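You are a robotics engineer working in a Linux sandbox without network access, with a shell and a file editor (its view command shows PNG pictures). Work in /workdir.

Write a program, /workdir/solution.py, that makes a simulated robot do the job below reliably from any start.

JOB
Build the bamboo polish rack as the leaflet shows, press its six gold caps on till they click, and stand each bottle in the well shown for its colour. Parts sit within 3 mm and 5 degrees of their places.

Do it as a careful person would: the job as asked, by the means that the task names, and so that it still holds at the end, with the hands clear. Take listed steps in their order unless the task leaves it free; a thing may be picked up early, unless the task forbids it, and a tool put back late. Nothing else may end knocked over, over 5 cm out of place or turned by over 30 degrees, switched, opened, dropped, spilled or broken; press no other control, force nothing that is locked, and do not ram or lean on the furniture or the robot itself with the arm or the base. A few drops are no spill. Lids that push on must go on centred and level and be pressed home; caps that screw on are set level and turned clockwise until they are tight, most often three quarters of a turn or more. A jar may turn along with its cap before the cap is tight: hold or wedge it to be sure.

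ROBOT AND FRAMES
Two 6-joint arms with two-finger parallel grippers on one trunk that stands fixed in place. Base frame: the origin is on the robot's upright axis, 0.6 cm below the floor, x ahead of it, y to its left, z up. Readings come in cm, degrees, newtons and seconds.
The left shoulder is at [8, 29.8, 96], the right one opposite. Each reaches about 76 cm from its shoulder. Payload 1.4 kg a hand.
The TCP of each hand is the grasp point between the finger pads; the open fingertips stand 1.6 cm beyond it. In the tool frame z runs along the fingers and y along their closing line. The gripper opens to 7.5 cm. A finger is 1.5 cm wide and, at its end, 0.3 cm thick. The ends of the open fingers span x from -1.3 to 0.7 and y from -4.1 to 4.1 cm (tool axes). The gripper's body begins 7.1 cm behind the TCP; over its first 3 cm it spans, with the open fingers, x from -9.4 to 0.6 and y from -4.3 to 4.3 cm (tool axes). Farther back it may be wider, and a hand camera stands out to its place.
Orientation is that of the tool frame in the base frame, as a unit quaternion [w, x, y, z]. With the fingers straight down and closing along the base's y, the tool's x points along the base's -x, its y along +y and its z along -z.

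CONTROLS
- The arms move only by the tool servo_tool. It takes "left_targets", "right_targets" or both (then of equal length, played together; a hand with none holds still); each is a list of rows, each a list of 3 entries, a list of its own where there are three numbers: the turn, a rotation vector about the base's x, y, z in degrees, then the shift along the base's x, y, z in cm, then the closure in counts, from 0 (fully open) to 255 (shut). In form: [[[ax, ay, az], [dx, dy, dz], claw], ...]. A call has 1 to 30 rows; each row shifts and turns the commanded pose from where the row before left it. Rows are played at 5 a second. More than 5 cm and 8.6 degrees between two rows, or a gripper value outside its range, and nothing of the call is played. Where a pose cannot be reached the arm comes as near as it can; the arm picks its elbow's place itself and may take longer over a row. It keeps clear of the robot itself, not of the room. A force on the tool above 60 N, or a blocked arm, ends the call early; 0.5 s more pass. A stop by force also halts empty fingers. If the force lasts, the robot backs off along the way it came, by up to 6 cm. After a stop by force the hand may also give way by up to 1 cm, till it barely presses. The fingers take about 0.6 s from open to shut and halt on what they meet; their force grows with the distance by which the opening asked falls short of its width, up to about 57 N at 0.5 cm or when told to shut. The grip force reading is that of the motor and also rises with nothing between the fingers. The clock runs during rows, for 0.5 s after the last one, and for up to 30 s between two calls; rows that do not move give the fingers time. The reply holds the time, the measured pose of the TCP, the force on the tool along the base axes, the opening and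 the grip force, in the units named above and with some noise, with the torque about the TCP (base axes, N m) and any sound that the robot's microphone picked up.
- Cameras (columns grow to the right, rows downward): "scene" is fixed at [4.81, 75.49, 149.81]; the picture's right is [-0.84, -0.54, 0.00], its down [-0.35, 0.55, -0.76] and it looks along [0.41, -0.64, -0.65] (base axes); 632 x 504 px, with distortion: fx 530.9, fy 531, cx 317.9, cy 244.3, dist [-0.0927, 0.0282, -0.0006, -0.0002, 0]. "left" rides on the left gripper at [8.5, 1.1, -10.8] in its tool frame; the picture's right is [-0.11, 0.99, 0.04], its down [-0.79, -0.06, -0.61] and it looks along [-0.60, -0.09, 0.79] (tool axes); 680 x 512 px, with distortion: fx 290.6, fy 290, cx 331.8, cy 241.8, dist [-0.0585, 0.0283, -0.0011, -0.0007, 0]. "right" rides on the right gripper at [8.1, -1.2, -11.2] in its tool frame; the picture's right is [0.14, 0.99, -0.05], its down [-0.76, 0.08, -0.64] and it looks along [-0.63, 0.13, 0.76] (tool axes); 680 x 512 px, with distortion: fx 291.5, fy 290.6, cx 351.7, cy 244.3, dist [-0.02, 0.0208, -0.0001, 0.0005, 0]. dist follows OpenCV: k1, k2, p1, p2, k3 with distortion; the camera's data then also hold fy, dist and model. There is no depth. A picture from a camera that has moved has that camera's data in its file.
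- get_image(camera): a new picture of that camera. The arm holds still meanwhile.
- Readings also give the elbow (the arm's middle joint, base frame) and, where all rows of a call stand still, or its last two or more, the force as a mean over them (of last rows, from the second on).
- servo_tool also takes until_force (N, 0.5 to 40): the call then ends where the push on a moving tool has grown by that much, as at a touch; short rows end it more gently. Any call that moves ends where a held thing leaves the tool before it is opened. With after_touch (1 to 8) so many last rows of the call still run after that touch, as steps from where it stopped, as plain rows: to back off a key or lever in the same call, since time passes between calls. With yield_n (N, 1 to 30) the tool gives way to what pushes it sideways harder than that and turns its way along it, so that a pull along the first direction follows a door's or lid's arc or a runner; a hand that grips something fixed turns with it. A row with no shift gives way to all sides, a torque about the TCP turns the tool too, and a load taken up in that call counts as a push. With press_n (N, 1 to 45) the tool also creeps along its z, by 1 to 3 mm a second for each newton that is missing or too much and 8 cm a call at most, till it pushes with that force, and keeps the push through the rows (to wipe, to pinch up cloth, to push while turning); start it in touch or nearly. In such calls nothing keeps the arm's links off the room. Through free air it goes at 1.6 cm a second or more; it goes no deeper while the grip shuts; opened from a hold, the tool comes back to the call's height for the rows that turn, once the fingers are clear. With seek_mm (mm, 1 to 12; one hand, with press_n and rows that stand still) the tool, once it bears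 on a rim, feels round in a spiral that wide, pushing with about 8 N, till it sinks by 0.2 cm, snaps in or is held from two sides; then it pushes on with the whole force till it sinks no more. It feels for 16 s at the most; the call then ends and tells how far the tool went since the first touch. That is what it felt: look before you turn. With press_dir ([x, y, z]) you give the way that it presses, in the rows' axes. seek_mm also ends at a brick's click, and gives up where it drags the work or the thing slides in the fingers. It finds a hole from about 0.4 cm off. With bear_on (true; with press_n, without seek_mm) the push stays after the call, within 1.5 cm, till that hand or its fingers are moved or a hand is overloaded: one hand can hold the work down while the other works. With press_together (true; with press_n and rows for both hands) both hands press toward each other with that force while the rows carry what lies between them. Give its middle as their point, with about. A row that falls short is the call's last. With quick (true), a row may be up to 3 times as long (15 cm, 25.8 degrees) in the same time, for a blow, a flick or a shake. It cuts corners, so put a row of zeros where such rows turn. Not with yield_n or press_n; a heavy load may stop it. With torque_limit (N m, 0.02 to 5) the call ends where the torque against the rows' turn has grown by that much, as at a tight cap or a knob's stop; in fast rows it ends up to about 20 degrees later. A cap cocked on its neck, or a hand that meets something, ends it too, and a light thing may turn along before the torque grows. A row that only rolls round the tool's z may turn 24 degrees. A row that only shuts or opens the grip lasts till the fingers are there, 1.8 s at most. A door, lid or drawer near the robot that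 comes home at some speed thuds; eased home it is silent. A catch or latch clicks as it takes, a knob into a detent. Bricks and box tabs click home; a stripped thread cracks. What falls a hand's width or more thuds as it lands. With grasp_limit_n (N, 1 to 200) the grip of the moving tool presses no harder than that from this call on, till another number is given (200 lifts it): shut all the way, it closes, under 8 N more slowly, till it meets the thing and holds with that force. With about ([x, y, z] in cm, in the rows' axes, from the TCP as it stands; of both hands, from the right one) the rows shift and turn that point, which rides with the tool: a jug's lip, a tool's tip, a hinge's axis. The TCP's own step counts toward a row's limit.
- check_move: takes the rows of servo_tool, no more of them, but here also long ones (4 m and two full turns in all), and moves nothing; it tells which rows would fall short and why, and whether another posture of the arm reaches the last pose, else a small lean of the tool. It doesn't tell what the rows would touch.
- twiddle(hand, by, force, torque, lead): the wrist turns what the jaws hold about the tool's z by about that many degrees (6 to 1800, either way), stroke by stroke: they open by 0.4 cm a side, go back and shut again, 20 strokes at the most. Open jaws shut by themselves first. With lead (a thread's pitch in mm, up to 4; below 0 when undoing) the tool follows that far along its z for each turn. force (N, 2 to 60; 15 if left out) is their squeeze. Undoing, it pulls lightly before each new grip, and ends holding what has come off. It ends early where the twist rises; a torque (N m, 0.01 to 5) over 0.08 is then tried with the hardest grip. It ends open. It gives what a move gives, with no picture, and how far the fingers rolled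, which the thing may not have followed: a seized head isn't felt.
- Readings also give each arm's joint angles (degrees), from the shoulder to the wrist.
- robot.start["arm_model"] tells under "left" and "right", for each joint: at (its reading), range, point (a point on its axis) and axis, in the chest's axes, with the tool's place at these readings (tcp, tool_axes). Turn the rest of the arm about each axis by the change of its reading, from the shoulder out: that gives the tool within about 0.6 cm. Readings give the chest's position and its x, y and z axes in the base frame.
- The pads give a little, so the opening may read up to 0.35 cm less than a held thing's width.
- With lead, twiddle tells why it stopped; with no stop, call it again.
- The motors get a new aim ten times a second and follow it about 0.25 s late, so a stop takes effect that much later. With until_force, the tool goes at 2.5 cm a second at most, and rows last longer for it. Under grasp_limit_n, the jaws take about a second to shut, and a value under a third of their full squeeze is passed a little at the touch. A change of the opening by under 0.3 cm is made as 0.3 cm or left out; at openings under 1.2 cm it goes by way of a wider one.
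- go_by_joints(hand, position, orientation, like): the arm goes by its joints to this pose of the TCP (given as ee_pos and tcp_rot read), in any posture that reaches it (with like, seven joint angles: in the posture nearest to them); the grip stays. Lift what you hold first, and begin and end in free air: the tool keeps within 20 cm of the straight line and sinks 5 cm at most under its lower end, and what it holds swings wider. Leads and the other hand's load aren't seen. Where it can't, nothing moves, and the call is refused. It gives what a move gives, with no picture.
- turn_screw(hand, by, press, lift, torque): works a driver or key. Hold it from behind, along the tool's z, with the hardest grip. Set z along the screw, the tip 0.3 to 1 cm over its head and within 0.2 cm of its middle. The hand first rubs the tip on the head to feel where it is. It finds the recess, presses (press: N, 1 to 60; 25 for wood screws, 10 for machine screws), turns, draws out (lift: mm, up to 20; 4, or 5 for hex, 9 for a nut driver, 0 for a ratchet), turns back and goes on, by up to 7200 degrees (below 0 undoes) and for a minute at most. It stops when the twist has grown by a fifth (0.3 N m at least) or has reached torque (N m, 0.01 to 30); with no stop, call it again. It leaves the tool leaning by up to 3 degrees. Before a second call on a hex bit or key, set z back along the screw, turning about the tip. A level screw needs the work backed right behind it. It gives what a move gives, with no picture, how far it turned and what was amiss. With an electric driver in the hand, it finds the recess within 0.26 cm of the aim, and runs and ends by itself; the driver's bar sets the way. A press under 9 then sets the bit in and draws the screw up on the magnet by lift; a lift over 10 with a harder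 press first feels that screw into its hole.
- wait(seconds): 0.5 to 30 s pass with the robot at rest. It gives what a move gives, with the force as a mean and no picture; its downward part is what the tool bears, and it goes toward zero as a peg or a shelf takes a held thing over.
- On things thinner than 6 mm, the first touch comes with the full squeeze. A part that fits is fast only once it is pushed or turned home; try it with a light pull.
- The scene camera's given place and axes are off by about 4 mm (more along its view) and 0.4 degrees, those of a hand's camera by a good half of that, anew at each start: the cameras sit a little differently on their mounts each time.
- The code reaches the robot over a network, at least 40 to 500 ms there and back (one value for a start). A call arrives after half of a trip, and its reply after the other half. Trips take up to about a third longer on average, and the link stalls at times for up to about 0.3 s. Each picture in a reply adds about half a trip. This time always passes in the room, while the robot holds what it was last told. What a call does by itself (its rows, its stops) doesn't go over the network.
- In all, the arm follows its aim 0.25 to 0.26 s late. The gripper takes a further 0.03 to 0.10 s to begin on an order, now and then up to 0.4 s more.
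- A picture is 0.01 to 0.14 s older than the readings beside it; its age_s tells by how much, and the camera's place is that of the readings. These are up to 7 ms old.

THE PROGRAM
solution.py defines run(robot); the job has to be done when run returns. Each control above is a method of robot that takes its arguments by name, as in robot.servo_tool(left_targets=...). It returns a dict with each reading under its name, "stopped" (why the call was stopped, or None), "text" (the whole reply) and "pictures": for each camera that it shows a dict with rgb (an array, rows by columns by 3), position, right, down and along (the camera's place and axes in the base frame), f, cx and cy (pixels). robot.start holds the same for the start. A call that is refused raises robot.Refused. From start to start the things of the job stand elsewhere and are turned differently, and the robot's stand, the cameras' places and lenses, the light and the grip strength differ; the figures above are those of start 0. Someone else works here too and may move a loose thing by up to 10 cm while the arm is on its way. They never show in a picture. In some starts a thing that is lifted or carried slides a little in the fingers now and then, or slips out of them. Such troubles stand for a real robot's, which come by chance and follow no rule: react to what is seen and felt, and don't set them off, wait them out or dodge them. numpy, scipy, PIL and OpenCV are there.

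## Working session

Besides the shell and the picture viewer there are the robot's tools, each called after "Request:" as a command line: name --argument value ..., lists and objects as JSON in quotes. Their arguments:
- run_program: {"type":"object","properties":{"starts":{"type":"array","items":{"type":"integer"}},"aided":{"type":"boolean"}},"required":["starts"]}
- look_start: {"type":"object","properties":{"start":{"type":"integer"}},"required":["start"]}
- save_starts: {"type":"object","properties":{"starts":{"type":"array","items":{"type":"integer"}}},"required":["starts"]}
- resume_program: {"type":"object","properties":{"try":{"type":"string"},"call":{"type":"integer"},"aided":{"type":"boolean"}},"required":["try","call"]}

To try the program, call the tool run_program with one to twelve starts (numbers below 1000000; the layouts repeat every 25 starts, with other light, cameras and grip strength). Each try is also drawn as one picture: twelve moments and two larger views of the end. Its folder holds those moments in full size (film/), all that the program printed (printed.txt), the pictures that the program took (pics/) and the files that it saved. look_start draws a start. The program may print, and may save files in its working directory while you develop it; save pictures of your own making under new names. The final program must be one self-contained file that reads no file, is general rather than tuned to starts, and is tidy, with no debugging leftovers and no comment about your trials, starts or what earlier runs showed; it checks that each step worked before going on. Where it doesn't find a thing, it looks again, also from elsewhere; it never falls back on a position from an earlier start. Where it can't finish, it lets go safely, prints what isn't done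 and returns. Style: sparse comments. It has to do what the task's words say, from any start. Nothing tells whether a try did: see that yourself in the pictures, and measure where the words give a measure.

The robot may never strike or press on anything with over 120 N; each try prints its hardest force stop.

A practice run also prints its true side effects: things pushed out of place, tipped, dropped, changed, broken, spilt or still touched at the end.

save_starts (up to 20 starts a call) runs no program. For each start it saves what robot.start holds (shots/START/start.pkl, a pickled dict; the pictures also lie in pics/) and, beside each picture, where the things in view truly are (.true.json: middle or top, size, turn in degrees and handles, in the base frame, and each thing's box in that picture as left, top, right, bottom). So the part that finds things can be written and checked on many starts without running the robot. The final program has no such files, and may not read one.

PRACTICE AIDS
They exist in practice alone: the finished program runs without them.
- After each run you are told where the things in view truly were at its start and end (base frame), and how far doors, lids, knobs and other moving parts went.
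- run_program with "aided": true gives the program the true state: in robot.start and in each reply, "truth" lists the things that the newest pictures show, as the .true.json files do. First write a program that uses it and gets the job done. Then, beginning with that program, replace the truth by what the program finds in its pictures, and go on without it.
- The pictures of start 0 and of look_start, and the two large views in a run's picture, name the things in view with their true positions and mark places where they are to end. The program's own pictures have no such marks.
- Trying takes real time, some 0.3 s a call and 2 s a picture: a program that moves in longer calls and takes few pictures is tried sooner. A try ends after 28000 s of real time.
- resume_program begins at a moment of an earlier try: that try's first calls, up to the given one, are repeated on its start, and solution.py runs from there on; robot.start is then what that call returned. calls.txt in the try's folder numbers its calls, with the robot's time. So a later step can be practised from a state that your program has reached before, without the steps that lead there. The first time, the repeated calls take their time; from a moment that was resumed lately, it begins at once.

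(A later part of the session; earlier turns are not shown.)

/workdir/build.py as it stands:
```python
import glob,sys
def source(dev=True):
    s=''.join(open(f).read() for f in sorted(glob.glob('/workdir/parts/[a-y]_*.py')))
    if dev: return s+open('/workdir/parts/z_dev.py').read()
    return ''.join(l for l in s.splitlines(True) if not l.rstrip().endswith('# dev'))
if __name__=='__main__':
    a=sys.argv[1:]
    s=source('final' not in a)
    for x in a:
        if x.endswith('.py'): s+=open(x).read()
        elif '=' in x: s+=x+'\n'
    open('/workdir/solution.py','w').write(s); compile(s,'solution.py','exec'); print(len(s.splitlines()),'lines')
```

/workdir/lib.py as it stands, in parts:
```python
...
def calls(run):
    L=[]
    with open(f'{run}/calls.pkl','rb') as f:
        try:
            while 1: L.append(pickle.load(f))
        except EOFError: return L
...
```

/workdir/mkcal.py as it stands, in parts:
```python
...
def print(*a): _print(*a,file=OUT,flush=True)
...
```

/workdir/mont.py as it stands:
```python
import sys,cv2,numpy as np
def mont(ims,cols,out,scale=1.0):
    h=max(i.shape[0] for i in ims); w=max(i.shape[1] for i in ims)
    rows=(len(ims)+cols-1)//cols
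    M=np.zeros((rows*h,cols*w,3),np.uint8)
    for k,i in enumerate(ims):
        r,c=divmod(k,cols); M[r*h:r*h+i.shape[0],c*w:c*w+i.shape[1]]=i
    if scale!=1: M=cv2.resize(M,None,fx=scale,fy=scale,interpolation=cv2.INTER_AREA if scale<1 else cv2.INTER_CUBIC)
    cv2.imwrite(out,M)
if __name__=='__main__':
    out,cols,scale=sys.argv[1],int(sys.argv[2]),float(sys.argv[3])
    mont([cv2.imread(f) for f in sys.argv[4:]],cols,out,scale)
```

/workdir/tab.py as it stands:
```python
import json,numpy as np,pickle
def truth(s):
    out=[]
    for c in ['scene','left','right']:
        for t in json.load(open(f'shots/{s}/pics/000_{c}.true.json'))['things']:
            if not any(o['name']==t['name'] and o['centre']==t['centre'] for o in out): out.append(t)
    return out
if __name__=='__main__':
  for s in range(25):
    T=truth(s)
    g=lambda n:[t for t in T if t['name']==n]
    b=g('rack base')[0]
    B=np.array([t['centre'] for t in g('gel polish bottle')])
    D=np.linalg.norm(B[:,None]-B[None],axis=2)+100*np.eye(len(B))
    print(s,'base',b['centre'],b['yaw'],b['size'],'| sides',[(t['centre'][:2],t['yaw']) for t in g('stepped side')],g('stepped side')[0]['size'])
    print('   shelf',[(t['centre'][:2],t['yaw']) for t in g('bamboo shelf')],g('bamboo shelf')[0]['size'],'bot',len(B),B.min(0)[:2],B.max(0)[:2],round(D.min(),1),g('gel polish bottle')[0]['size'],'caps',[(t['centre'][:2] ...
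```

Request:
run_program --starts '[163,188,178,213,203,238,228,180,182,198]'

```text
start 163: the program ran to its end; ended at 1210 s after 790 calls; force stops 0; side effects: none; picture: runs/065_start163/film.png
truly, at the start (base frame, cm): rack base middle [47.2, 4.9, 75.0], turned -79.0 degrees; stepped side middle [54.1, 32.9, 79.5], turned 173.0 degrees; stepped side middle [59.1, 32.3, 79.5], turned 173.0 degrees; bamboo shelf middle [35.7, -25.0, 74.7], turned -82.0 degrees; gel polish bottle middle [28.1, 13.3, 77.6], turned -146.0 degrees; gel polish bottle middle [37.5, 42.4, 77.6], turned -39.0 degrees; gel polish bottle middle [27.6, 20.6, 77.6], turned 162.0 degrees; bamboo shelf middle [43.1, -24.0, 74.7], turned -80.0 degrees; gel polish bottle middle [32.9, 15.5, 77.6], turned -76.0 degrees; gel polish bottle middle [32.6, 32.5, 77.6], turned -115.0 degrees; gel polish bottle middle [46.0, 39.8, 77.6], turned 93.0 degrees; bamboo shelf middle [50.5, -23.2, 74.7], turned -81.0 degrees; gel polish bottle middle [29.8, 41.2, 77.6], turned -137.0 degrees; gel polish bottle middle [29.6, 25.8, 77.6], turned -154.0 degrees; gel polish bottle middle [40.7, 22.2, 77.6], turned -74.0 degrees; locking cap middle [59.1, -9.0, 74.9], turned -82.0 degrees
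truly, at the end (base frame, cm): rack base middle [42.5, 3.9, 75.0], turned -88.0 degrees; stepped side middle [42.8, -5.2, 79.7], turned -88.0 degrees; stepped side middle [42.2, 13.1, 79.7], turned -88.0 degrees; bamboo shelf middle [37.5, 3.7, 78.2], turned 92.0 degrees; gel polish bottle middle [37.4, 8.5, 81.4], turned -178.0 degrees; gel polish bottle middle [37.5, 3.7, 81.4], turned -124.0 degrees; gel polish bottle middle [37.7, -1.2, 81.4], turned 132.0 degrees; bamboo shelf middle [42.4, 3.9, 80.7], turned 92.0 degrees; gel polish bottle middle [42.3, 8.8, 83.9], turned -62.0 degrees; gel polish bottle middle [42.4, 3.9, 83.9], turned 172.0 degrees; gel polish bottle middle [42.5, -1.0, 83.9], turned 8.0 degrees; bamboo shelf middle [47.3, 4.1, 83.2], turned 92.0 degrees; gel polish bottle middle [47.1, 8.9, 86.4], turned 153.0 degrees; gel polish bottle middle [47.3, 4.1, 86.4], turned -133.0 degrees; gel polish bottle middle [47.5, -0.9, 86.4], turned -111.0 degrees; locking cap middle [42.2, 13.1, 82.1], turned -70.0 degrees
Trying again: a cap couldn't be brought to its place.
pending 0 silent 0

start 188: the program ran to its end; ended at 983 s after 652 calls; force stops 0; side effects: none; picture: runs/065_start188/film.png
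truly, at the start (base frame, cm): rack base middle [47.2, 4.9, 75.0], turned -79.0 degrees; stepped side middle [54.1, 32.9, 79.5], turned 173.0 degrees; stepped side middle [59.1, 32.3, 79.5], turned 173.0 degrees; bamboo shelf middle [35.7, -25.0, 74.7], turned -82.0 degrees; gel polish bottle middle [28.1, 13.3, 77.6], turned -146.0 degrees; gel polish bottle middle [37.5, 42.4, 77.6], turned -39.0 degrees; gel polish bottle middle [27.6, 20.6, 77.6], turned 162.0 degrees; bamboo shelf middle [43.1, -24.0, 74.7], turned -80.0 degrees; gel polish bottle middle [32.9, 15.5, 77.6], turned -76.0 degrees; gel polish bottle middle [32.6, 32.5, 77.6], turned -115.0 degrees; gel polish bottle middle [46.0, 39.8, 77.6], turned 93.0 degrees; bamboo shelf middle [50.5, -23.2, 74.7], turned -81.0 degrees; gel polish bottle middle [29.8, 41.2, 77.6], turned -137.0 degrees; gel polish bottle middle [29.6, 25.8, 77.6], turned -154.0 degrees; gel polish bottle middle [40.7, 22.2, 77.6], turned -74.0 degrees; locking cap middle [59.1, -9.0, 74.9], turned -82.0 degrees
truly, at the end (base frame, cm): rack base middle [40.4, 3.4, 75.0], turned -95.0 degrees; stepped side middle [39.7, -5.8, 79.7], turned -95.0 degrees; stepped side middle [41.1, 12.5, 79.7], turned -94.0 degrees; bamboo shelf middle [35.5, 3.7, 78.2], turned 85.0 degrees; gel polish bottle middle [35.8, 8.5, 81.4], turned 176.0 degrees; gel polish bottle middle [35.4, 3.7, 81.4], turned -130.0 degrees; gel polish bottle middle [35.1, -1.1, 81.4], turned 126.0 degrees; bamboo shelf middle [40.3, 3.4, 80.7], turned 85.0 degrees; gel polish bottle middle [40.7, 8.3, 83.9], turned -51.0 degrees; gel polish bottle middle [40.3, 3.4, 83.9], turned 168.0 degrees; gel polish bottle middle [39.9, -1.4, 83.9], turned -4.0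 degrees; bamboo shelf middle [45.2, 3.0, 83.2], turned 85.0 degrees; gel polish bottle middle [45.5, 7.8, 86.4], turned 171.0 degrees; gel polish bottle middle [45.2, 3.0, 86.4], turned -174.0 degrees; gel polish bottle middle [44.8, -1.9, 86.4], turned -109.0 degrees; locking cap middle [41.1, 12.5, 82.1], turned -72.0 degrees
pending 0 silent 0

start 178: the program ran to its end; ended at 882 s after 585 calls; force stops 0; side effects: none; picture: runs/065_start178/film.png
truly, at the start (base frame, cm): rack base middle [49.2, 2.7, 75.9], turned -91.0 degrees; stepped side middle [54.9, 29.1, 80.2], turned -176.0 degrees; stepped side middle [59.7, 30.7, 80.2], turned 5.0 degrees; bamboo shelf middle [39.4, -29.7, 75.6], turned -84.0 degrees; gel polish bottle middle [39.3, 42.6, 78.4], turned -72.0 degrees; gel polish bottle middle [26.2, 37.2, 78.4], turned 141.0 degrees; gel polish bottle middle [32.4, 22.6, 78.4], turned 63.0 degrees; bamboo shelf middle [45.8, -24.8, 75.6], turned -76.0 degrees; gel polish bottle middle [39.5, 37.7, 78.4], turned -15.0 degrees; gel polish bottle middle [33.0, 9.6, 78.4], turned -87.0 degrees; gel polish bottle middle [37.9, 32.4, 78.4], turned -76.0 degrees; bamboo shelf middle [55.2, -25.1, 75.6], turned -73.0 degrees; gel polish bottle middle [50.9, 41.7, 78.4], turned -125.0 degrees; gel polish bottle middle [37.2, 11.8, 78.4], turned -110.0 degrees; gel polish bottle middle [41.3, 20.0, 78.4], turned 111.0 degrees; locking cap middle [65.4, -38.6, 75.8], turned 39.0 degrees
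truly, at the end (base frame, cm): rack base middle [40.2, 3.2, 75.9], turned -88.0 degrees; stepped side middle [40.4, -5.7, 80.4], turned -88.0 degrees; stepped side middle [39.9, 12.0, 80.4], turned -88.0 degrees; bamboo shelf middle [35.4, 3.0, 78.9], turned 92.0 degrees; gel polish bottle middle [35.2, 7.7, 82.0], turned -161.0 degrees; gel polish bottle middle [35.4, 3.1, 82.0], turned 141.0 degrees; gel polish bottle middle [35.5, -1.7, 82.0], turned 15.0 degrees; bamboo shelf middle [40.1, 3.2, 81.4], turned 92.0 degrees; gel polish bottle middle [39.9, 7.8, 84.5], turned -99.0 degrees; gel polish bottle middle [40.1, 3.2, 84.5], turned -129.0 degrees; gel polish bottle middle [40.2, -1.5, 84.5], turned -147.0 degrees; bamboo shelf middle [44.8, 3.3, 83.8], turned 92.0 degrees; gel polish bottle middle [44.6, 8.0, 86.9], turned 172.0 degrees; gel polish bottle middle [44.8, 3.3, 86.9], turned -126.0 degrees; gel polish bottle middle [45.0, -1.4, 86.9], turned 72.0 degrees; locking cap middle [39.9, 12.0, 82.7], turned 69.0 degrees
pending 0 silent 0

start 213: the program ran to its end; ended at 917 s after 612 calls; force stops 0; side effects: none; picture: runs/065_start213/film.png
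truly, at the start (base frame, cm): rack base middle [47.2, 4.9, 75.0], turned -79.0 degrees; stepped side middle [54.1, 32.9, 79.5], turned 173.0 degrees; stepped side middle [59.1, 32.3, 79.5], turned 173.0 degrees; bamboo shelf middle [35.7, -25.0, 74.7], turned -82.0 degrees; gel polish bottle middle [28.1, 13.3, 77.6], turned -146.0 degrees; gel polish bottle middle [37.5, 42.4, 77.6], turned -39.0 degrees; gel polish bottle middle [27.6, 20.6, 77.6], turned 162.0 degrees; bamboo shelf middle [43.1, -24.0, 74.7], turned -80.0 degrees; gel polish bottle middle [32.9, 15.5, 77.6], turned -76.0 degrees; gel polish bottle middle [32.6, 32.5, 77.6], turned -115.0 degrees; gel polish bottle middle [46.0, 39.8, 77.6], turned 93.0 degrees; bamboo shelf middle [50.5, -23.2, 74.7], turned -81.0 degrees; gel polish bottle middle [29.8, 41.2, 77.6], turned -137.0 degrees; gel polish bottle middle [29.6, 25.8, 77.6], turned -154.0 degrees; gel polish bottle middle [40.7, 22.2, 77.6], turned -74.0 degrees; locking cap middle [59.1, -9.0, 74.9], turned -82.0 degrees
truly, at the end (base frame, cm): rack base middle [40.5, 3.6, 75.0], turned -91.0 degrees; stepped side middle [40.3, -5.5, 79.7], turned -91.0 degrees; stepped side middle [40.6, 12.8, 79.7], turned -91.0 degrees; bamboo shelf middle [35.5, 3.7, 78.2], turned 89.0 degrees; gel polish bottle middle [35.5, 8.5, 81.4], turned -180.0 degrees; gel polish bottle middle [35.4, 3.6, 81.4], turned -125.0 degrees; gel polish bottle middle [35.4, -1.2, 81.4], turned 128.0 degrees; bamboo shelf middle [40.4, 3.6, 80.7], turned 89.0 degrees; gel polish bottle middle [40.5, 8.4, 83.9], turned -121.0 degrees; gel polish bottle middle [40.3, 3.6, 83.9], turned 170.0 degrees; gel polish bottle middle [40.3, -1.3, 83.9], turned -1.0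 degrees; bamboo shelf middle [45.2, 3.6, 83.2], turned 89.0 degrees; gel polish bottle middle [45.3, 8.4, 86.4], turned 158.0 degrees; gel polish bottle middle [45.2, 3.6, 86.4], turned -176.0 degrees; gel polish bottle middle [45.2, -1.3, 86.4], turned -103.0 degrees; locking cap middle [40.6, 12.8, 82.1], turned -81.0 degrees
pending 0 silent 0

start 203: the program ran to its end; ended at 883 s after 478 calls; force stops 0; side effects: none; picture: runs/065_start203/film.png
truly, at the start (base frame, cm): rack base middle [49.2, 2.7, 75.9], turned -91.0 degrees; stepped side middle [54.9, 29.1, 80.2], turned -176.0 degrees; stepped side middle [59.7, 30.7, 80.2], turned 5.0 degrees; bamboo shelf middle [39.4, -29.7, 75.6], turned -84.0 degrees; gel polish bottle middle [39.3, 42.6, 78.4], turned -72.0 degrees; gel polish bottle middle [26.2, 37.3, 78.4], turned 141.0 degrees; gel polish bottle middle [32.4, 22.6, 78.4], turned 63.0 degrees; bamboo shelf middle [45.8, -24.8, 75.6], turned -76.0 degrees; gel polish bottle middle [39.5, 37.7, 78.4], turned -15.0 degrees; gel polish bottle middle [33.0, 9.6, 78.4], turned -87.0 degrees; gel polish bottle middle [37.9, 32.4, 78.4], turned -76.0 degrees; bamboo shelf middle [55.2, -25.0, 75.6], turned -73.0 degrees; gel polish bottle middle [50.9, 41.8, 78.4], turned -125.0 degrees; gel polish bottle middle [37.2, 11.8, 78.4], turned -110.0 degrees; gel polish bottle middle [41.3, 20.0, 78.4], turned 111.0 degrees; locking cap middle [65.4, -38.6, 75.8], turned 39.0 degrees
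truly, at the end (base frame, cm): rack base middle [40.7, 3.0, 75.9], turned -91.0 degrees; stepped side middle [40.6, -5.8, 80.4], turned -91.0 degrees; stepped side middle [40.8, 11.8, 80.4], turned -91.0 degrees; bamboo shelf middle [36.0, 3.1, 78.9], turned 89.0 degrees; gel polish bottle middle [39.3, 42.6, 78.4], turned -72.0 degrees; gel polish bottle middle [26.2, 37.3, 78.4], turned 141.0 degrees; gel polish bottle middle [32.4, 22.6, 78.4], turned 63.0 degrees; bamboo shelf middle [40.7, 3.1, 81.4], turned 89.0 degrees; gel polish bottle middle [39.5, 37.7, 78.4], turned -15.0 degrees; gel polish bottle middle [38.1, 25.9, 78.4], turned -59.0 degrees; gel polish bottle middle [37.9, 32.4, 78.4], turned -76.0 degrees; bamboo shelf middle [45.4, 3.0, 83.8], turned 90.0 degrees; gel polish bottle middle [50.9, 41.8, 78.4], turned -125.0 degrees; gel polish bottle middle [48.1, 21.9, 78.4], turned -96.0 degrees; gel polish bottle middle [56.1, -2.1, 78.4], turned 67.0 degrees; locking cap middle [45.3, -5.8, 85.1], turned 101.0 degrees
Trying again: a part isn't where it was.
Trying again: a cap can't be reached.
Trying again: a bottle wasn't found again.
Trying again: a cap can't be reached.
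Trying again: a cap can't be reached.
Trying again: a cap can't be reached.
Trying again: a cap can't be reached.
Trying again: a cap can't be reached.
Trying again: a cap can't be reached.
Trying again: a cap can't be reached.
Trying again: a cap can't be reached.
GAVE UP
pending 12 silent 0

start 238: the program ran to its end; ended at 974 s after 676 calls; force stops 0; side effects: none; picture: runs/065_start238/film.png
truly, at the start (base frame, cm): rack base middle [47.2, 4.9, 75.0], turned -79.0 degrees; stepped side middle [54.1, 32.9, 79.5], turned 173.0 degrees; stepped side middle [59.1, 32.3, 79.5], turned 173.0 degrees; bamboo shelf middle [35.7, -25.0, 74.7], turned -82.0 degrees; gel polish bottle middle [28.1, 13.3, 77.6], turned -146.0 degrees; gel polish bottle middle [37.5, 42.4, 77.6], turned -39.0 degrees; gel polish bottle middle [27.6, 20.6, 77.6], turned 162.0 degrees; bamboo shelf middle [43.1, -24.0, 74.7], turned -80.0 degrees; gel polish bottle middle [32.9, 15.5, 77.6], turned -76.0 degrees; gel polish bottle middle [32.6, 32.5, 77.6], turned -115.0 degrees; gel polish bottle middle [46.0, 39.8, 77.6], turned 93.0 degrees; bamboo shelf middle [50.5, -23.2, 74.7], turned -81.0 degrees; gel polish bottle middle [29.8, 41.2, 77.6], turned -137.0 degrees; gel polish bottle middle [29.6, 25.8, 77.6], turned -154.0 degrees; gel polish bottle middle [40.7, 22.2, 77.6], turned -74.0 degrees; locking cap middle [59.1, -9.0, 74.9], turned -82.0 degrees
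truly, at the end (base frame, cm): rack base middle [40.8, 3.0, 75.0], turned -93.0 degrees; stepped side middle [40.2, -6.2, 79.7], turned -93.0 degrees; stepped side middle [41.2, 12.1, 79.7], turned -93.0 degrees; bamboo shelf middle [35.8, 3.2, 78.2], turned 87.0 degrees; gel polish bottle middle [36.1, 8.0, 81.4], turned 176.0 degrees; gel polish bottle middle [35.7, 3.2, 81.4], turned -135.0 degrees; gel polish bottle middle [35.5, -1.7, 81.4], turned 133.0 degrees; bamboo shelf middle [40.7, 3.0, 80.7], turned 87.0 degrees; gel polish bottle middle [40.9, 7.9, 83.9], turned -66.0 degrees; gel polish bottle middle [40.7, 2.9, 83.9], turned 163.0 degrees; gel polish bottle middle [40.3, -1.9, 83.9], turned -3.0 degrees; bamboo shelf middle [45.5, 2.7, 83.2], turned 87.0 degrees; gel polish bottle middle [45.8, 7.5, 86.4], turned 172.0 degrees; gel polish bottle middle [45.5, 2.6, 86.4], turned -175.0 degrees; gel polish bottle middle [45.2, -2.3, 86.4], turned -108.0 degrees; locking cap middle [41.2, 12.1, 82.1], turned -79.0 degrees
Trying again: the right arm fell short.
Trying again: the right arm fell short.
Trying again: the right arm fell short.
pending 0 silent 0

start 228: the program ran to its end; ended at 1227 s after 814 calls; force stops 0; side effects: none; picture: runs/065_start228/film.png
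truly, at the start (base frame, cm): rack base middle [49.2, 2.7, 75.9], turned -91.0 degrees; stepped side middle [54.9, 29.1, 80.2], turned -176.0 degrees; stepped side middle [59.7, 30.7, 80.2], turned 5.0 degrees; bamboo shelf middle [39.4, -29.7, 75.6], turned -84.0 degrees; gel polish bottle middle [39.3, 42.6, 78.4], turned -72.0 degrees; gel polish bottle middle [26.2, 37.3, 78.4], turned 141.0 degrees; gel polish bottle middle [32.4, 22.6, 78.4], turned 63.0 degrees; bamboo shelf middle [45.8, -24.8, 75.6], turned -76.0 degrees; gel polish bottle middle [39.5, 37.7, 78.4], turned -15.0 degrees; gel polish bottle middle [33.0, 9.6, 78.4], turned -87.0 degrees; gel polish bottle middle [37.9, 32.4, 78.4], turned -76.0 degrees; bamboo shelf middle [55.2, -25.0, 75.6], turned -73.0 degrees; gel polish bottle middle [50.9, 41.8, 78.4], turned -125.0 degrees; gel polish bottle middle [37.2, 11.8, 78.4], turned -110.0 degrees; gel polish bottle middle [41.3, 20.0, 78.4], turned 111.0 degrees; locking cap middle [65.4, -38.6, 75.8], turned 39.0 degrees
truly, at the end (base frame, cm): rack base middle [41.7, 3.6, 75.9], turned -84.0 degrees; stepped side middle [42.8, -5.1, 80.4], turned -84.0 degrees; stepped side middle [40.8, 12.4, 80.4], turned -84.0 degrees; bamboo shelf middle [37.1, 3.1, 78.9], turned 96.0 degrees; gel polish bottle middle [39.3, 42.6, 78.4], turned -72.0 degrees; gel polish bottle middle [26.2, 37.3, 78.4], turned 141.0 degrees; gel polish bottle middle [32.4, 22.6, 78.4], turned 63.0 degrees; bamboo shelf middle [41.8, 3.6, 81.4], turned 96.0 degrees; gel polish bottle middle [39.5, 37.7, 78.4], turned -15.0 degrees; gel polish bottle middle [38.1, 26.1, 78.4], turned -59.0 degrees; gel polish bottle middle [37.9, 32.4, 78.4], turned -76.0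 degrees; bamboo shelf middle [46.4, 4.2, 83.8], turned 96.0 degrees; gel polish bottle middle [50.9, 41.8, 78.4], turned -125.0 degrees; gel polish bottle middle [48.1, 21.9, 78.4], turned -96.0 degrees; gel polish bottle middle [41.3, 20.0, 78.4], turned 111.0 degrees; locking cap middle [40.8, 12.4, 82.7], turned 74.0 degrees
Trying again: a cap didn't click.
Trying again: a cap wasn't found again.
Trying again: the cap wouldn't go in.
Trying again: the cap wouldn't go in.
Trying again: the cap wouldn't go in.
Trying again: the cap wouldn't go in.
Trying again: the cap wouldn't go in.
Trying again: the cap wouldn't go in.
Trying again: the cap wouldn't go in.
GAVE UP
pending 16 silent 0

start 180: the program ran to its end; ended at 1082 s after 685 calls; force stops 0; side effects: none; picture: runs/065_start180/film.png
truly, at the start (base frame, cm): rack base middle [53.5, 11.1, 74.9], turned -70.0 degrees; stepped side middle [57.6, 37.4, 79.3], turned -152.0 degrees; stepped side middle [62.0, 39.6, 79.3], turned -153.0 degrees; bamboo shelf middle [40.4, -24.6, 74.7], turned -90.0 degrees; gel polish bottle middle [36.5, 17.7, 77.4], turned -104.0 degrees; gel polish bottle middle [37.0, 26.2, 77.4], turned -176.0 degrees; gel polish bottle middle [34.2, 46.8, 77.4], turned 2.0 degrees; bamboo shelf middle [51.9, -21.0, 74.7], turned -79.0 degrees; gel polish bottle middle [49.7, 52.0, 77.4], turned -6.0 degrees; gel polish bottle middle [42.0, 39.8, 77.4], turned -124.0 degrees; gel polish bottle middle [35.4, -1.0, 77.4], turned 62.0 degrees; bamboo shelf middle [59.7, -18.7, 74.7], turned -77.0 degrees; gel polish bottle middle [33.4, 21.2, 77.4], turned 41.0 degrees; gel polish bottle middle [38.9, 32.3, 77.4], turned 87.0 degrees; gel polish bottle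 middle [33.8, 34.0, 77.4], turned 75.0 degrees; locking cap middle [65.1, -30.8, 74.9], turned 131.0 degrees
truly, at the end (base frame, cm): rack base middle [41.3, 17.2, 74.9], turned -86.0 degrees; stepped side middle [41.9, 8.5, 79.4], turned -85.0 degrees; stepped side middle [40.5, 26.0, 79.4], turned -86.0 degrees; bamboo shelf middle [36.5, 16.9, 78.0], turned -86.0 degrees; gel polish bottle middle [36.1, 21.6, 81.1], turned -71.0 degrees; gel polish bottle middle [36.5, 16.9, 81.1], turned -168.0 degrees; gel polish bottle middle [36.8, 12.2, 81.1], turned -103.0 degrees; bamboo shelf middle [41.2, 17.3, 80.4], turned 94.0 degrees; gel polish bottle middle [40.8, 21.9, 83.5], turned -32.0 degrees; gel polish bottle middle [41.2, 17.3, 83.5], turned -131.0 degrees; gel polish bottle middle [41.5, 12.7, 83.5], turned 97.0 degrees; bamboo shelf middle [45.8, 17.6, 82.8], turned 94.0 degrees; gel polish bottle middle [45.5, 22.3, 85.9], turned 42.0 degrees; gel polish bottle middle [45.9, 17.6, 85.9], turned 56.0 degrees; gel polish bottle middle [46.2, 12.9, 85.9], turned 41.0 degrees; locking cap middle [46.6, 8.8, 84.2], turned -166.0 degrees
pending 0 silent 0

start 182: the program ran to its end; ended at 972 s after 601 calls; force stops 0; side effects: none; picture: runs/065_start182/film.png
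truly, at the start (base frame, cm): rack base middle [46.4, -1.1, 76.2], turned -84.0 degrees; stepped side middle [49.1, 29.8, 80.7], turned -152.0 degrees; stepped side middle [53.5, 32.2, 80.7], turned -152.0 degrees; bamboo shelf middle [34.1, -30.3, 76.0], turned -78.0 degrees; gel polish bottle middle [33.6, 24.7, 78.8], turned -46.0 degrees; gel polish bottle middle [40.4, 25.4, 78.8], turned -87.0 degrees; gel polish bottle middle [24.8, 37.5, 78.8], turned -130.0 degrees; bamboo shelf middle [41.4, -27.6, 76.0], turned -85.0 degrees; gel polish bottle middle [36.3, 40.2, 78.8], turned -169.0 degrees; gel polish bottle middle [31.9, 14.8, 78.8], turned 59.0 degrees; gel polish bottle middle [31.5, 32.6, 78.8], turned -25.0 degrees; bamboo shelf middle [49.0, -27.0, 76.0], turned -88.0 degrees; gel polish bottle middle [25.3, 14.4, 78.8], turned -155.0 degrees; gel polish bottle middle [28.3, 29.2, 78.8], turned 166.0 degrees; gel polish bottle middle [41.1, 34.0, 78.8], turned 47.0 degrees; locking cap middle [28.8, -15.0, 76.1], turned -7.0 degrees
truly, at the end (base frame, cm): rack base middle [41.1, -1.1, 76.2], turned -92.0 degrees; stepped side middle [40.7, -10.2, 80.9], turned -92.0 degrees; stepped side middle [41.4, 8.1, 80.9], turned -92.0 degrees; bamboo shelf middle [36.1, -0.8, 79.4], turned 88.0 degrees; gel polish bottle middle [36.3, 4.1, 82.6], turned -111.0 degrees; gel polish bottle middle [36.1, -0.8, 82.6], turned -164.0 degrees; gel polish bottle middle [35.8, -5.7, 82.6], turned 168.0 degrees; bamboo shelf middle [41.0, -1.0, 81.9], turned 88.0 degrees; gel polish bottle middle [41.1, 3.8, 85.1], turned 86.0 degrees; gel polish bottle middle [41.0, -1.0, 85.1], turned 8.0 degrees; gel polish bottle middle [40.8, -5.9, 85.1], turned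 -132.0 degrees; bamboo shelf middle [45.9, -1.2, 84.5], turned -92.0 degrees; gel polish bottle middle [46.1, 3.7, 87.7], turned -96.0 degrees; gel polish bottle middle [45.9, -1.2, 87.7], turned 50.0 degrees; gel polish bottle middle [45.7, -6.2, 87.7], turned -12.0 degrees; locking cap middle [46.3, 7.9, 85.8], turned 34.0 degrees
Trying again: a pose is out of the left arm's reach.
Trying again: a part isn't where it was.
pending 0 silent 0

start 198: the program ran to its end; ended at 1083 s after 626 calls; force stops 0; side effects: none; picture: runs/065_start198/film.png
truly, at the start (base frame, cm): rack base middle [52.1, 10.3, 75.2], turned -75.0 degrees; stepped side middle [54.8, 38.7, 79.6], turned -143.0 degrees; stepped side middle [58.7, 41.7, 79.6], turned -143.0 degrees; bamboo shelf middle [38.2, -17.9, 75.0], turned -89.0 degrees; gel polish bottle middle [30.4, 33.3, 77.7], turned 59.0 degrees; gel polish bottle middle [43.9, 35.6, 77.7], turned 62.0 degrees; gel polish bottle middle [48.3, 30.8, 77.7], turned 136.0 degrees; bamboo shelf middle [46.9, -19.3, 75.0], turned -83.0 degrees; gel polish bottle middle [29.5, 25.4, 77.7], turned -173.0 degrees; gel polish bottle middle [33.9, 15.7, 77.7], turned -56.0 degrees; gel polish bottle middle [38.4, 48.9, 77.7], turned -27.0 degrees; bamboo shelf middle [54.3, -14.8, 75.0], turned -82.0 degrees; gel polish bottle middle [35.9, 42.2, 77.7], turned 97.0 degrees; gel polish bottle middle [41.6, 53.1, 77.7], turned 173.0 degrees; gel polish bottle middle [36.6, 24.6, 77.7], turned 138.0 degrees; locking cap middle [75.8, -22.0, 75.1], turned 141.0 degrees
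truly, at the end (base frame, cm): rack base middle [41.6, 16.5, 75.2], turned -91.0 degrees; stepped side middle [41.4, 7.5, 79.8], turned -91.0 degrees; stepped side middle [41.7, 25.5, 79.8], turned -91.0 degrees; bamboo shelf middle [36.7, 16.6, 78.3], turned -91.0 degrees; gel polish bottle middle [36.9, 21.4, 81.5], turned 3.0 degrees; gel polish bottle middle [36.8, 16.6, 81.5], turned 59.0 degrees; gel polish bottle middle [36.7, 11.8, 81.5], turned 64.0 degrees; bamboo shelf middle [41.6, 16.5, 80.8], turned -91.0 degrees; gel polish bottle middle [41.7, 21.3, 83.9], turned -170.0 degrees; gel polish bottle middle [41.6, 16.5, 83.9], turned -27.0 degrees; gel polish bottle middle [41.4, 11.7, 83.9], turned -133.0 degrees; bamboo shelf middle [46.3, 16.4, 83.3], turned -91.0 degrees; gel polish bottle middle [46.4, 21.2, 86.4], turned 62.0 degrees; gel polish bottle middle [46.3, 16.4, 86.4], turned 109.0 degrees; gel polish bottle middle [46.2, 11.6, 86.4], turned 121.0 degrees; locking cap middle [36.6, 7.6, 79.7], turned 141.0 degrees
pending 0 silent 0
```

```bash
cd /workdir; cat tl; grep -nE "TROUBLE|RAKE|ASIDE|refound (cap|bottle)|CARRY" runs/065_start203/out.txt | cut -c1-170 | tail -50
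```

```text
#!/bin/bash
# terse log: only carries and troubles
f=/workdir/runs/$1/out.txt
grep -E "CARRY|ASIDE|MISFIT|TROUBLE|GONE|refound|press|resync|TEXT|Error|Trouble|\] time|dragged|RAKE|VERIFY" $f | grep -v "heard: snap" | sed -E 's/np.float64//g; s/ +/ /g; s/\[ ?-?[0-9.]+ +-?[0-9.]+ +-?[0-9.]+ ?\] //; s/CARRY //' | cut -c1-${W:-150} | tail -${2:-200}
25:[65] ASIDE bottle left [37.17 11.89] [48. 22.]
32:[77] ASIDE bottle left [32.98  9.65] [38. 26.]
48:[108] CARRY side 4 [1] left tilt 30 [0.   2.16 3.47] 0.83 0.71 True
67:[129] CARRY side 5 [-1] left tilt 20 [0.   4.69 6.02] 0.32 0.55 True
82:[147] CARRY shelf 2 [0] right tilt 10 [0.   0.   0.95] 0.38 0.47 True
98:[169] CARRY shelf 1 [1] right tilt 10 [0.   0.   0.95] 0.38 0.42 True
112:[187] CARRY shelf 3 [2] right tilt 20 [0.   0.   1.02] 0.54 0.41 True
129:[206] CARRY cap 17 [2, -1] left tilt 12 [0.   0.   1.01] 0.91 0.3 True
150:[237] CARRY cap 19 [2, 1] right tilt 12 [0.   0.   1.01] 0.03 0.34 True
154:[240] TROUBLE a part isn't where it was
156:[245] refound cap 19 [ 56.96 -40.53   0.74] [ 50.45 -46.66  -0.06] 0.29 []
169:[256] TROUBLE a cap can't be reached
178:[314] TROUBLE a bottle wasn't found again
180:[314] CARRY cap 20 [2, 1] right tilt 34 [0.   0.   1.13] 0.01 0.24 True
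200:[342] CARRY cap 15 [1, -1] right tilt 42 [0.   0.   1.15] 0.0 0.98 True
216:[367] CARRY cap 16 [1, 1] right tilt 47 [0.   0.   1.15] 0.02 0.02 False
226:[382] CARRY cap 16 [1, 1] right tilt 12 [0.   0.   1.01] 0.04 0.6 True
247:[411] RAKE cap [ 78.46 -26.23   1.45] 62.0 [-0.1  -0.45  0.7 ]
253:[426] refound cap 18 [ 73.39 -26.51   0.72] [ 74.22 -26.41  -0.13] 0.59 []
256:[432] CARRY cap 18 [0, -1] right tilt 47 [0.   0.   1.15] 0.55 0.02 False
264:[444] CARRY cap 18 [0, -1] right tilt 12 [0.   0.   1.01] 0.03 1.3 True
285:[474] TROUBLE a cap can't be reached
287:[475] TROUBLE a cap can't be reached
289:[476] TROUBLE a cap can't be reached
291:[477] TROUBLE a cap can't be reached
293:[477] TROUBLE a cap can't be reached
295:[477] TROUBLE a cap can't be reached
297:[477] TROUBLE a cap can't be reached
299:[477] TROUBLE a cap can't be reached
```

```bash
cd /workdir && grep -nE "TROUBLE|RAKE|ASIDE|refound|CARRY|press|MISFIT|on peg|seated|TEXT" runs/065_start228/out.txt | cut -c1-190 | sed -n 12,62p
```

```text
129:[208]   seated [ 0.03  0.17  0.32  0.02 -0.03  0.05] 0.89
130:[208]   on peg? [ 0.16 -0.04 95.03 23.19 -6.3  -9.29]
131:[208] CARRY cap 18 [2, -1] left tilt 12 [0.   0.   1.01] 0.9 0.27 True
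144:[225] TEXT ['heard: snap']
145:[227]   on peg? [ 0.22  0.27 92.77 34.83 12.8  -9.49]
146:[227] CARRY cap 16 [2, 1] right tilt 12 [0.   0.   1.01] 0.04 0.33 True
158:[244]   seated [-0.22  0.22  0.11 -0.08  0.1   0.09] 0.92
160:[250] TEXT ['heard: snap']
161:[251]   press right 0 20 [2.4, 1.7, 21.8] 5.87 True
162:[253]   on peg? [ 0.07  0.04 90.75 50.45 25.88 -6.83]
163:[253] CARRY cap 17 [1, -1] right tilt 34 [0.   0.   1.13] 0.01 1.1 True
176:[270]   seated [ 0.36  0.18 -0.15 -0.04  0.12  0.17] 1.0
179:[278] TEXT ['heard: snap']
180:[279]   press left 0 20 [-0.9, -0.3, 21.0] 5.82 True
181:[281]   on peg? [ 0.14  0.09 91.49 26.45 30.27 -6.84]
182:[281] CARRY cap 19 [1, 1] right tilt 42 [0.   0.   1.15] 0.0 0.92 True
195:[300]   seated [ 0.06 -0.04  0.12 -0.01  0.09  0.2 ] 0.96
200:[308] TEXT ['heard: snap']
201:[318]   press right 0 52 [-1.9, -0.6, 51.2] 14.45 False
205:[338]   press right 0.17 52 [1.4, 1.3, 52.8] 14.15 False
208:[356]   press right -0.17 52 [-0.8, 0.0, 50.6] 14.63 False
209:[358] TROUBLE a cap didn't click
210:[365] refound tumbled? 1.05 [(array([39.86, -5.66,  6.76]), 4, np.float64(1.12))]
211:[365] refound scores []
212:[372] refound tumbled? 1.05 [(array([39.88, -5.62,  6.72]), 6, np.float64(1.04))]
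213:[372] refound scores []
214:[409] refound tumbled? 1.05 [(array([39.89, -5.57,  6.57]), 3, np.float64(1.0))]
215:[409] refound scores []
216:[409] TROUBLE a cap wasn't found again
217:[409]   on peg? [-0.14  0.18 91.7  15.21 32.55 -6.84]
218:[409] CARRY cap 15 [1, 1] right tilt 47 [0.   0.   1.15] 0.01 0.01 False
226:[424]   on peg? [ -0.16   0.69 105.76  18.3   15.8   -6.81]
227:[424] CARRY cap 15 [1, 1] right tilt 12 [0.   0.   1.01] 0.03 0.67 True
242:[439] MISFIT cap
250:[448] MISFIT cap
258:[457] MISFIT cap
260:[460] TROUBLE the cap wouldn't go in
263:[474] refound scores [np.float64(1.3646726555056485)]
264:[474] refound cap 15 [ 55.85 -24.03   0.58] [ 55.73 -24.05   0.03] 0.18 []
265:[480] refound posture [0.96 0.  ] 0.71 45 []
266:[480]   on peg? [ 0.37 -0.1  90.49 18.37 15.86 -7.  ]
267:[480] CARRY cap 15 [1, 1] right tilt 12 [0.   0.   1.01] 0.03 0.61 True
281:[495] MISFIT cap
291:[506] MISFIT cap
300:[516] MISFIT cap
302:[519] TROUBLE the cap wouldn't go in
305:[533] refound scores [np.float64(1.3752211787123996)]
306:[533] refound cap 15 [ 55.87 -23.99   0.57] [ 55.73 -24.01   0.05] 0.15 []
307:[539] refound posture [0.87 0.  ] 0.64 150 []
308:[539]   on peg? [ 0.32 -0.16 90.21 18.38 15.76 -7.  ]
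309:[539] CARRY cap 15 [1, 1] right tilt 12 [0.   0.   1.01] 0.03 0.6 True
```

```bash
cd /workdir && sed -n 1,24p runs/065_start203/out.txt | cut -c1-220; echo ...; sed -n 146,182p runs/065_start203/out.txt | cut -c1-220; ls runs/065_start203/state
```

```text
[38] base [(np.float64(1.35), array([50.1 ,  3.58]), 7), (np.float64(1.34), array([49.75,  3.32]), 8), (np.float64(1.32), array([50.82,  4.65]), 16), (np.float64(1.31), array([50.57,  3.43]), 15), (np.float64(1.3), array
[38] calibrate [1.   0.98 0.93 0.94 0.94 0.   0.94 0.95 0.92 0.  ]
[38] calibrate [1.   0.91 0.95 1.   0.99 0.91 0.98 0.99]
[38] found shelf [ 45.74 -24.89  -0.03] 104 1.38
[38] found shelf [ 39.36 -29.8   -0.08] 96 1.37
[38] found shelf [ 55.09 -25.12   0.04] 106 1.36
[38] found side [54.98 29.31  0.56] -176 1.29
[38] found side [59.84 30.86  0.5 ] 5 1.1
[38] found bottle [50.84 41.96  0.11] -1 1.34
[38] found bottle [37.9  32.55  0.09] -2 1.31
[38] found bottle [41.24 20.08  0.07] -1 1.3
[38] found bottle [32.35 22.7   0.05] -4 1.29
[38] found bottle [26.1  37.46  0.11] 3 1.28
[38] found bottle [37.12 11.9   0.07] 0 1.26
[38] found bottle [32.89  9.63  0.02] 2 1.24
[38] found bottle [39.45 37.9   0.08] -1 1.22
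[38] found bottle [39.25 42.89  0.12] 2 1.21
[38] found cap [ 69.86 -32.47   0.04] 0 1.29
[38] found cap [ 72.29 -21.34  -0.02] 2 1.28
[38] found cap [ 38.08 -11.15   0.11] -1 1.27
[38] found cap [ 78.38 -26.24  -0.02] 0 1.25
[38] found cap [ 56.96 -40.66   0.  ] -6 1.19
[38] found cap [ 65.5  -38.75   0.04] -3 1.15
[65] base move [49.17  2.78] -90.8 [(array([40.17,  2.78]), np.float64(-90.79925395839457))] ['bottle', 'bottle'] 3.99
...
[232]   trim [ 0.   -0.04  0.02]
[235] TEXT ['heard: snap']
[235]   press left 0 20 [0.8, -0.6, 21.1] 6.66 True
[237]   on peg? [ 0.47  0.01 84.56 34.65 12.08 -9.35]
[237] CARRY cap 19 [2, 1] right tilt 12 [0.   0.   1.01] 0.03 0.34 True
[240]   retrack False ['cap'] 0.74 0.74
[240]   fit cap19:0.00
[240]   before grip 0.0 0.01
[240] TROUBLE a part isn't where it was
[245] refound scores [np.float64(1.3488319856244384)]
[245] refound cap 19 [ 56.96 -40.53   0.74] [ 50.45 -46.66  -0.06] 0.29 []
[247] refound posture [0.88 0.  ] 0.9 120 []
[247]   on peg? [ 109.81   30.8  -110.13   41.31    5.84   -8.74]
[247]   on peg? [ 109.81   30.8  -110.13   41.31    5.84   -8.74]
[247]   on peg? [ 109.81   30.8  -110.13   41.31    5.84   -8.74]
[247]   on peg? [ 109.81   30.8  -110.13   41.31    5.84   -8.74]
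[249]   retrack False ['shelf', 'cap'] 0.8 0.85
[249]   before grip 1.0 0.0
[250]   trim [ 0.07  0.09 -0.17]
[251]   trim [0.16 0.13 0.45]
[252]   trim [0.06 0.01 0.21]
[254]   grip 1.44 1.45 54.1
[256]   fit bottle8:0.71
[256] TROUBLE a cap can't be reached
[260]   fit bottle8:0.84
[261]   at [-0.13  0.2  -0.22] [ 0.02 -0.12  0.01] F [-2.1, -1.1, 0.9] asked (0, 0, 0) (0, 0, 0) (0, 0, -1) [0. 0. 0.]
[270] refound tumbled? 0.9 [(array([56.17, -2.27,  0.31]), 2, np.float64(0.62))]
[270] refound scores []
[277] refound tumbled? 0.9 [(array([56.23, -2.16, -0.06]), 1, np.float64(0.74))]
[277] refound scores []
[314] refound tumbled? 0.9 [(array([56.26, -2.13, -0.05]), 1, np.float64(0.76))]
[314] refound scores []
[314] TROUBLE a bottle wasn't found again
[314]   on peg? [ 0.16  0.04 87.91 32.65 20.64 -9.3 ]
[314] CARRY cap 20 [2, 1] right tilt 34 [0.   0.   1.13] 0.01 0.24 True
[316]   before grip 1.0 0.02
[317]   trim [ 0.06 -0.05 -0.1 ]
000_step.pkl
038_sweep.pkl
065_step.pkl
089_step.pkl
108_step.pkl
124_fit.pkl
129_step.pkl
142_fit.pkl
147_step.pkl
164_fit.pkl
169_step.pkl
182_fit.pkl
187_step.pkl
201_fit.pkl
206_step.pkl
223_fit.pkl
227_step.pkl
237_step.pkl
241_step.pkl
245_search.pkl
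247_examine.pkl
264_step.pkl
270_search.pkl
277_search.pkl
314_search.pkl
314_step.pkl
328_fit.pkl
332_step.pkl
342_step.pkl
353_fit.pkl
357_step.pkl
367_step.pkl
395_fit.pkl
399_step.pkl
411_step.pkl
426_search.pkl
432_examine.pkl
459_fit.pkl
464_step.pkl
474_step.pkl
475_step.pkl
476_step.pkl
477_step.pkl
478_end.pkl
```

```bash
cd /workdir && sed -n 182,216p runs/065_start228/out.txt | cut -c1-200; cat > t77.py <<'E'
from lib import *
for n,name,kw,r in calls('runs/065_start228')[296:320]:
    if name=='servo_tool': print(n,len(kw['right_targets']),r['clock'],r['right_ee_pos'],r['right_force'],r['right_grip_width'],[l for l in r['text'].split('\n') if 'heard' in l])
    else: print(n,name)
E
python3 t77.py; ls runs/065_start228/state | head -40
```

```text
[281] CARRY cap 19 [1, 1] right tilt 42 [0.   0.   1.15] 0.0 0.92 True
[284]   before grip 1.0 0.03
[285]   trim [-0.05 -0.23 -0.16]
[286]   trim [ 0.01 -0.14  0.04]
[287]   trim [ 0.06 -0.09  0.13]
[289]   grip 1.37 1.5 54.3
[291]   fit cap19:1.00
[293]   fit cap19:1.00
[293]   slid 0.02
[295]   fit cap19:0.88
[295]   slid 0.02
[296]   trim [-0.02  0.08  0.06]
[297]   at [ 0.07  0.06 -0.08] [0.   0.05 0.16] F [1.4, 0.5, 1.7] asked (0, 0, 0) (0, 0.1, 0.1) (0, 0, -1) [0. 0. 0.]
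[300]   seated [ 0.06 -0.04  0.12 -0.01  0.09  0.2 ] 0.96
[302]   retrack False ['side'] 0.91 0.93
[304]   trim [ 0.07 -0.13 -0.13]
[305]   trim [ 0.06 -0.03 -0.07]
[306]   trim [-0.01  0.08  0.11]
[308] TEXT ['heard: snap']
[318]   press right 0 52 [-1.9, -0.6, 51.2] 14.45 False
[324]   trim [ 0.    0.02 -0.18]
[325]   trim [-0.02  0.02  0.14]
[326]   trim [ 0.03 -0.13  0.13]
[338]   press right 0.17 52 [1.4, 1.3, 52.8] 14.15 False
[344]   trim [ 0.1   0.1  -0.25]
[345]   trim [0.02 0.04 0.  ]
[356]   press right -0.17 52 [-0.8, 0.0, 50.6] 14.63 False
[358] TROUBLE a cap didn't click
[365] refound tumbled? 1.05 [(array([39.86, -5.66,  6.76]), 4, np.float64(1.12))]
[365] refound scores []
[372] refound tumbled? 1.05 [(array([39.88, -5.62,  6.72]), 6, np.float64(1.04))]
[372] refound scores []
[409] refound tumbled? 1.05 [(array([39.89, -5.57,  6.57]), 3, np.float64(1.0))]
[409] refound scores []
[409] TROUBLE a cap wasn't found again
296 3 455.5 [38.04, -5.11, 86.47] [-1.1, 1.0, -3.5] 1.37 []
297 24 461.0 [39.33, -4.8, 85.3] [1.4, 0.5, 1.7] 1.37 []
298 1 462.0 [39.31, -4.81, 85.27] [0.5, -0.4, -0.3] 3.04 []
299 5 463.6 [39.33, -4.87, 88.99] [-0.5, -1.0, -0.3] 3.04 []
300 get_image
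301 10 466.7 [40.13, -4.3, 87.68] [-0.1, 0.3, 0.1] 4.07 []
302 get_image
303 1 468.2 [40.12, -4.26, 87.62] [1.3, 0.1, 0.6] 0.0 []
304 4 469.6 [40.11, -4.42, 86.12] [0.4, -0.1, 0.8] 0.0 []
305 2 470.6 [40.12, -4.52, 86.06] [-1.8, -0.6, -0.6] 0.0 []
306 2 471.6 [40.19, -4.63, 85.88] [-1.5, -1.4, -0.6] 0.0 []
307 2 472.6 [40.31, -4.52, 86.03] [-1.0, -1.1, -0.3] 0.0 []
308 3 473.8 [40.14, -4.55, 85.49] [1.3, 1.0, 0.8] 0.0 ['heard: snap']
309 4 475.2 [40.07, -4.47, 85.16] [-2.4, -1.7, 14.0] 0.0 []
310 2 476.2 [40.15, -4.6, 85.02] [-0.7, -0.4, 19.7] 0.0 []
311 2 477.2 [40.07, -4.58, 84.89] [-0.7, -0.1, 27.3] 0.0 []
312 2 478.2 [39.9, -4.76, 84.5] [0.6, 0.3, 31.8] 0.0 []
313 2 479.2 [39.85, -4.77, 84.23] [-1.3, -1.1, 33.1] 0.0 []
314 2 480.2 [39.84, -4.78, 84.17] [1.1, 0.3, 38.3] 0.0 []
315 2 481.2 [39.81, -4.76, 84.07] [-2.3, -0.3, 41.1] 0.0 []
316 2 482.2 [39.81, -4.74, 84.02] [-1.3, -0.6, 45.1] 0.0 []
317 2 483.2 [39.76, -4.71, 83.95] [-2.5, -1.9, 48.2] 0.0 []
318 2 484.2 [39.76, -4.7, 83.9] [-1.9, -0.6, 51.2] 0.0 []
319 8 486.4 [39.95, -4.65, 85.42] [-3.1, -2.4, -0.4] 0.0 []
000_step.pkl
038_sweep.pkl
065_step.pkl
090_step.pkl
108_step.pkl
123_fit.pkl
128_step.pkl
140_fit.pkl
145_step.pkl
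163_fit.pkl
168_step.pkl
181_fit.pkl
186_step.pkl
203_fit.pkl
208_step.pkl
223_fit.pkl
227_step.pkl
240_fit.pkl
244_step.pkl
253_step.pkl
266_fit.pkl
270_step.pkl
281_step.pkl
296_fit.pkl
300_step.pkl
359_step.pkl
365_search.pkl
372_search.pkl
409_search.pkl
409_step.pkl
438_fit.pkl
447_fit.pkl
456_fit.pkl
468_step.pkl
474_search.pkl
480_examine.pkl
494_fit.pkl
505_fit.pkl
515_fit.pkl
527_step.pkl
```

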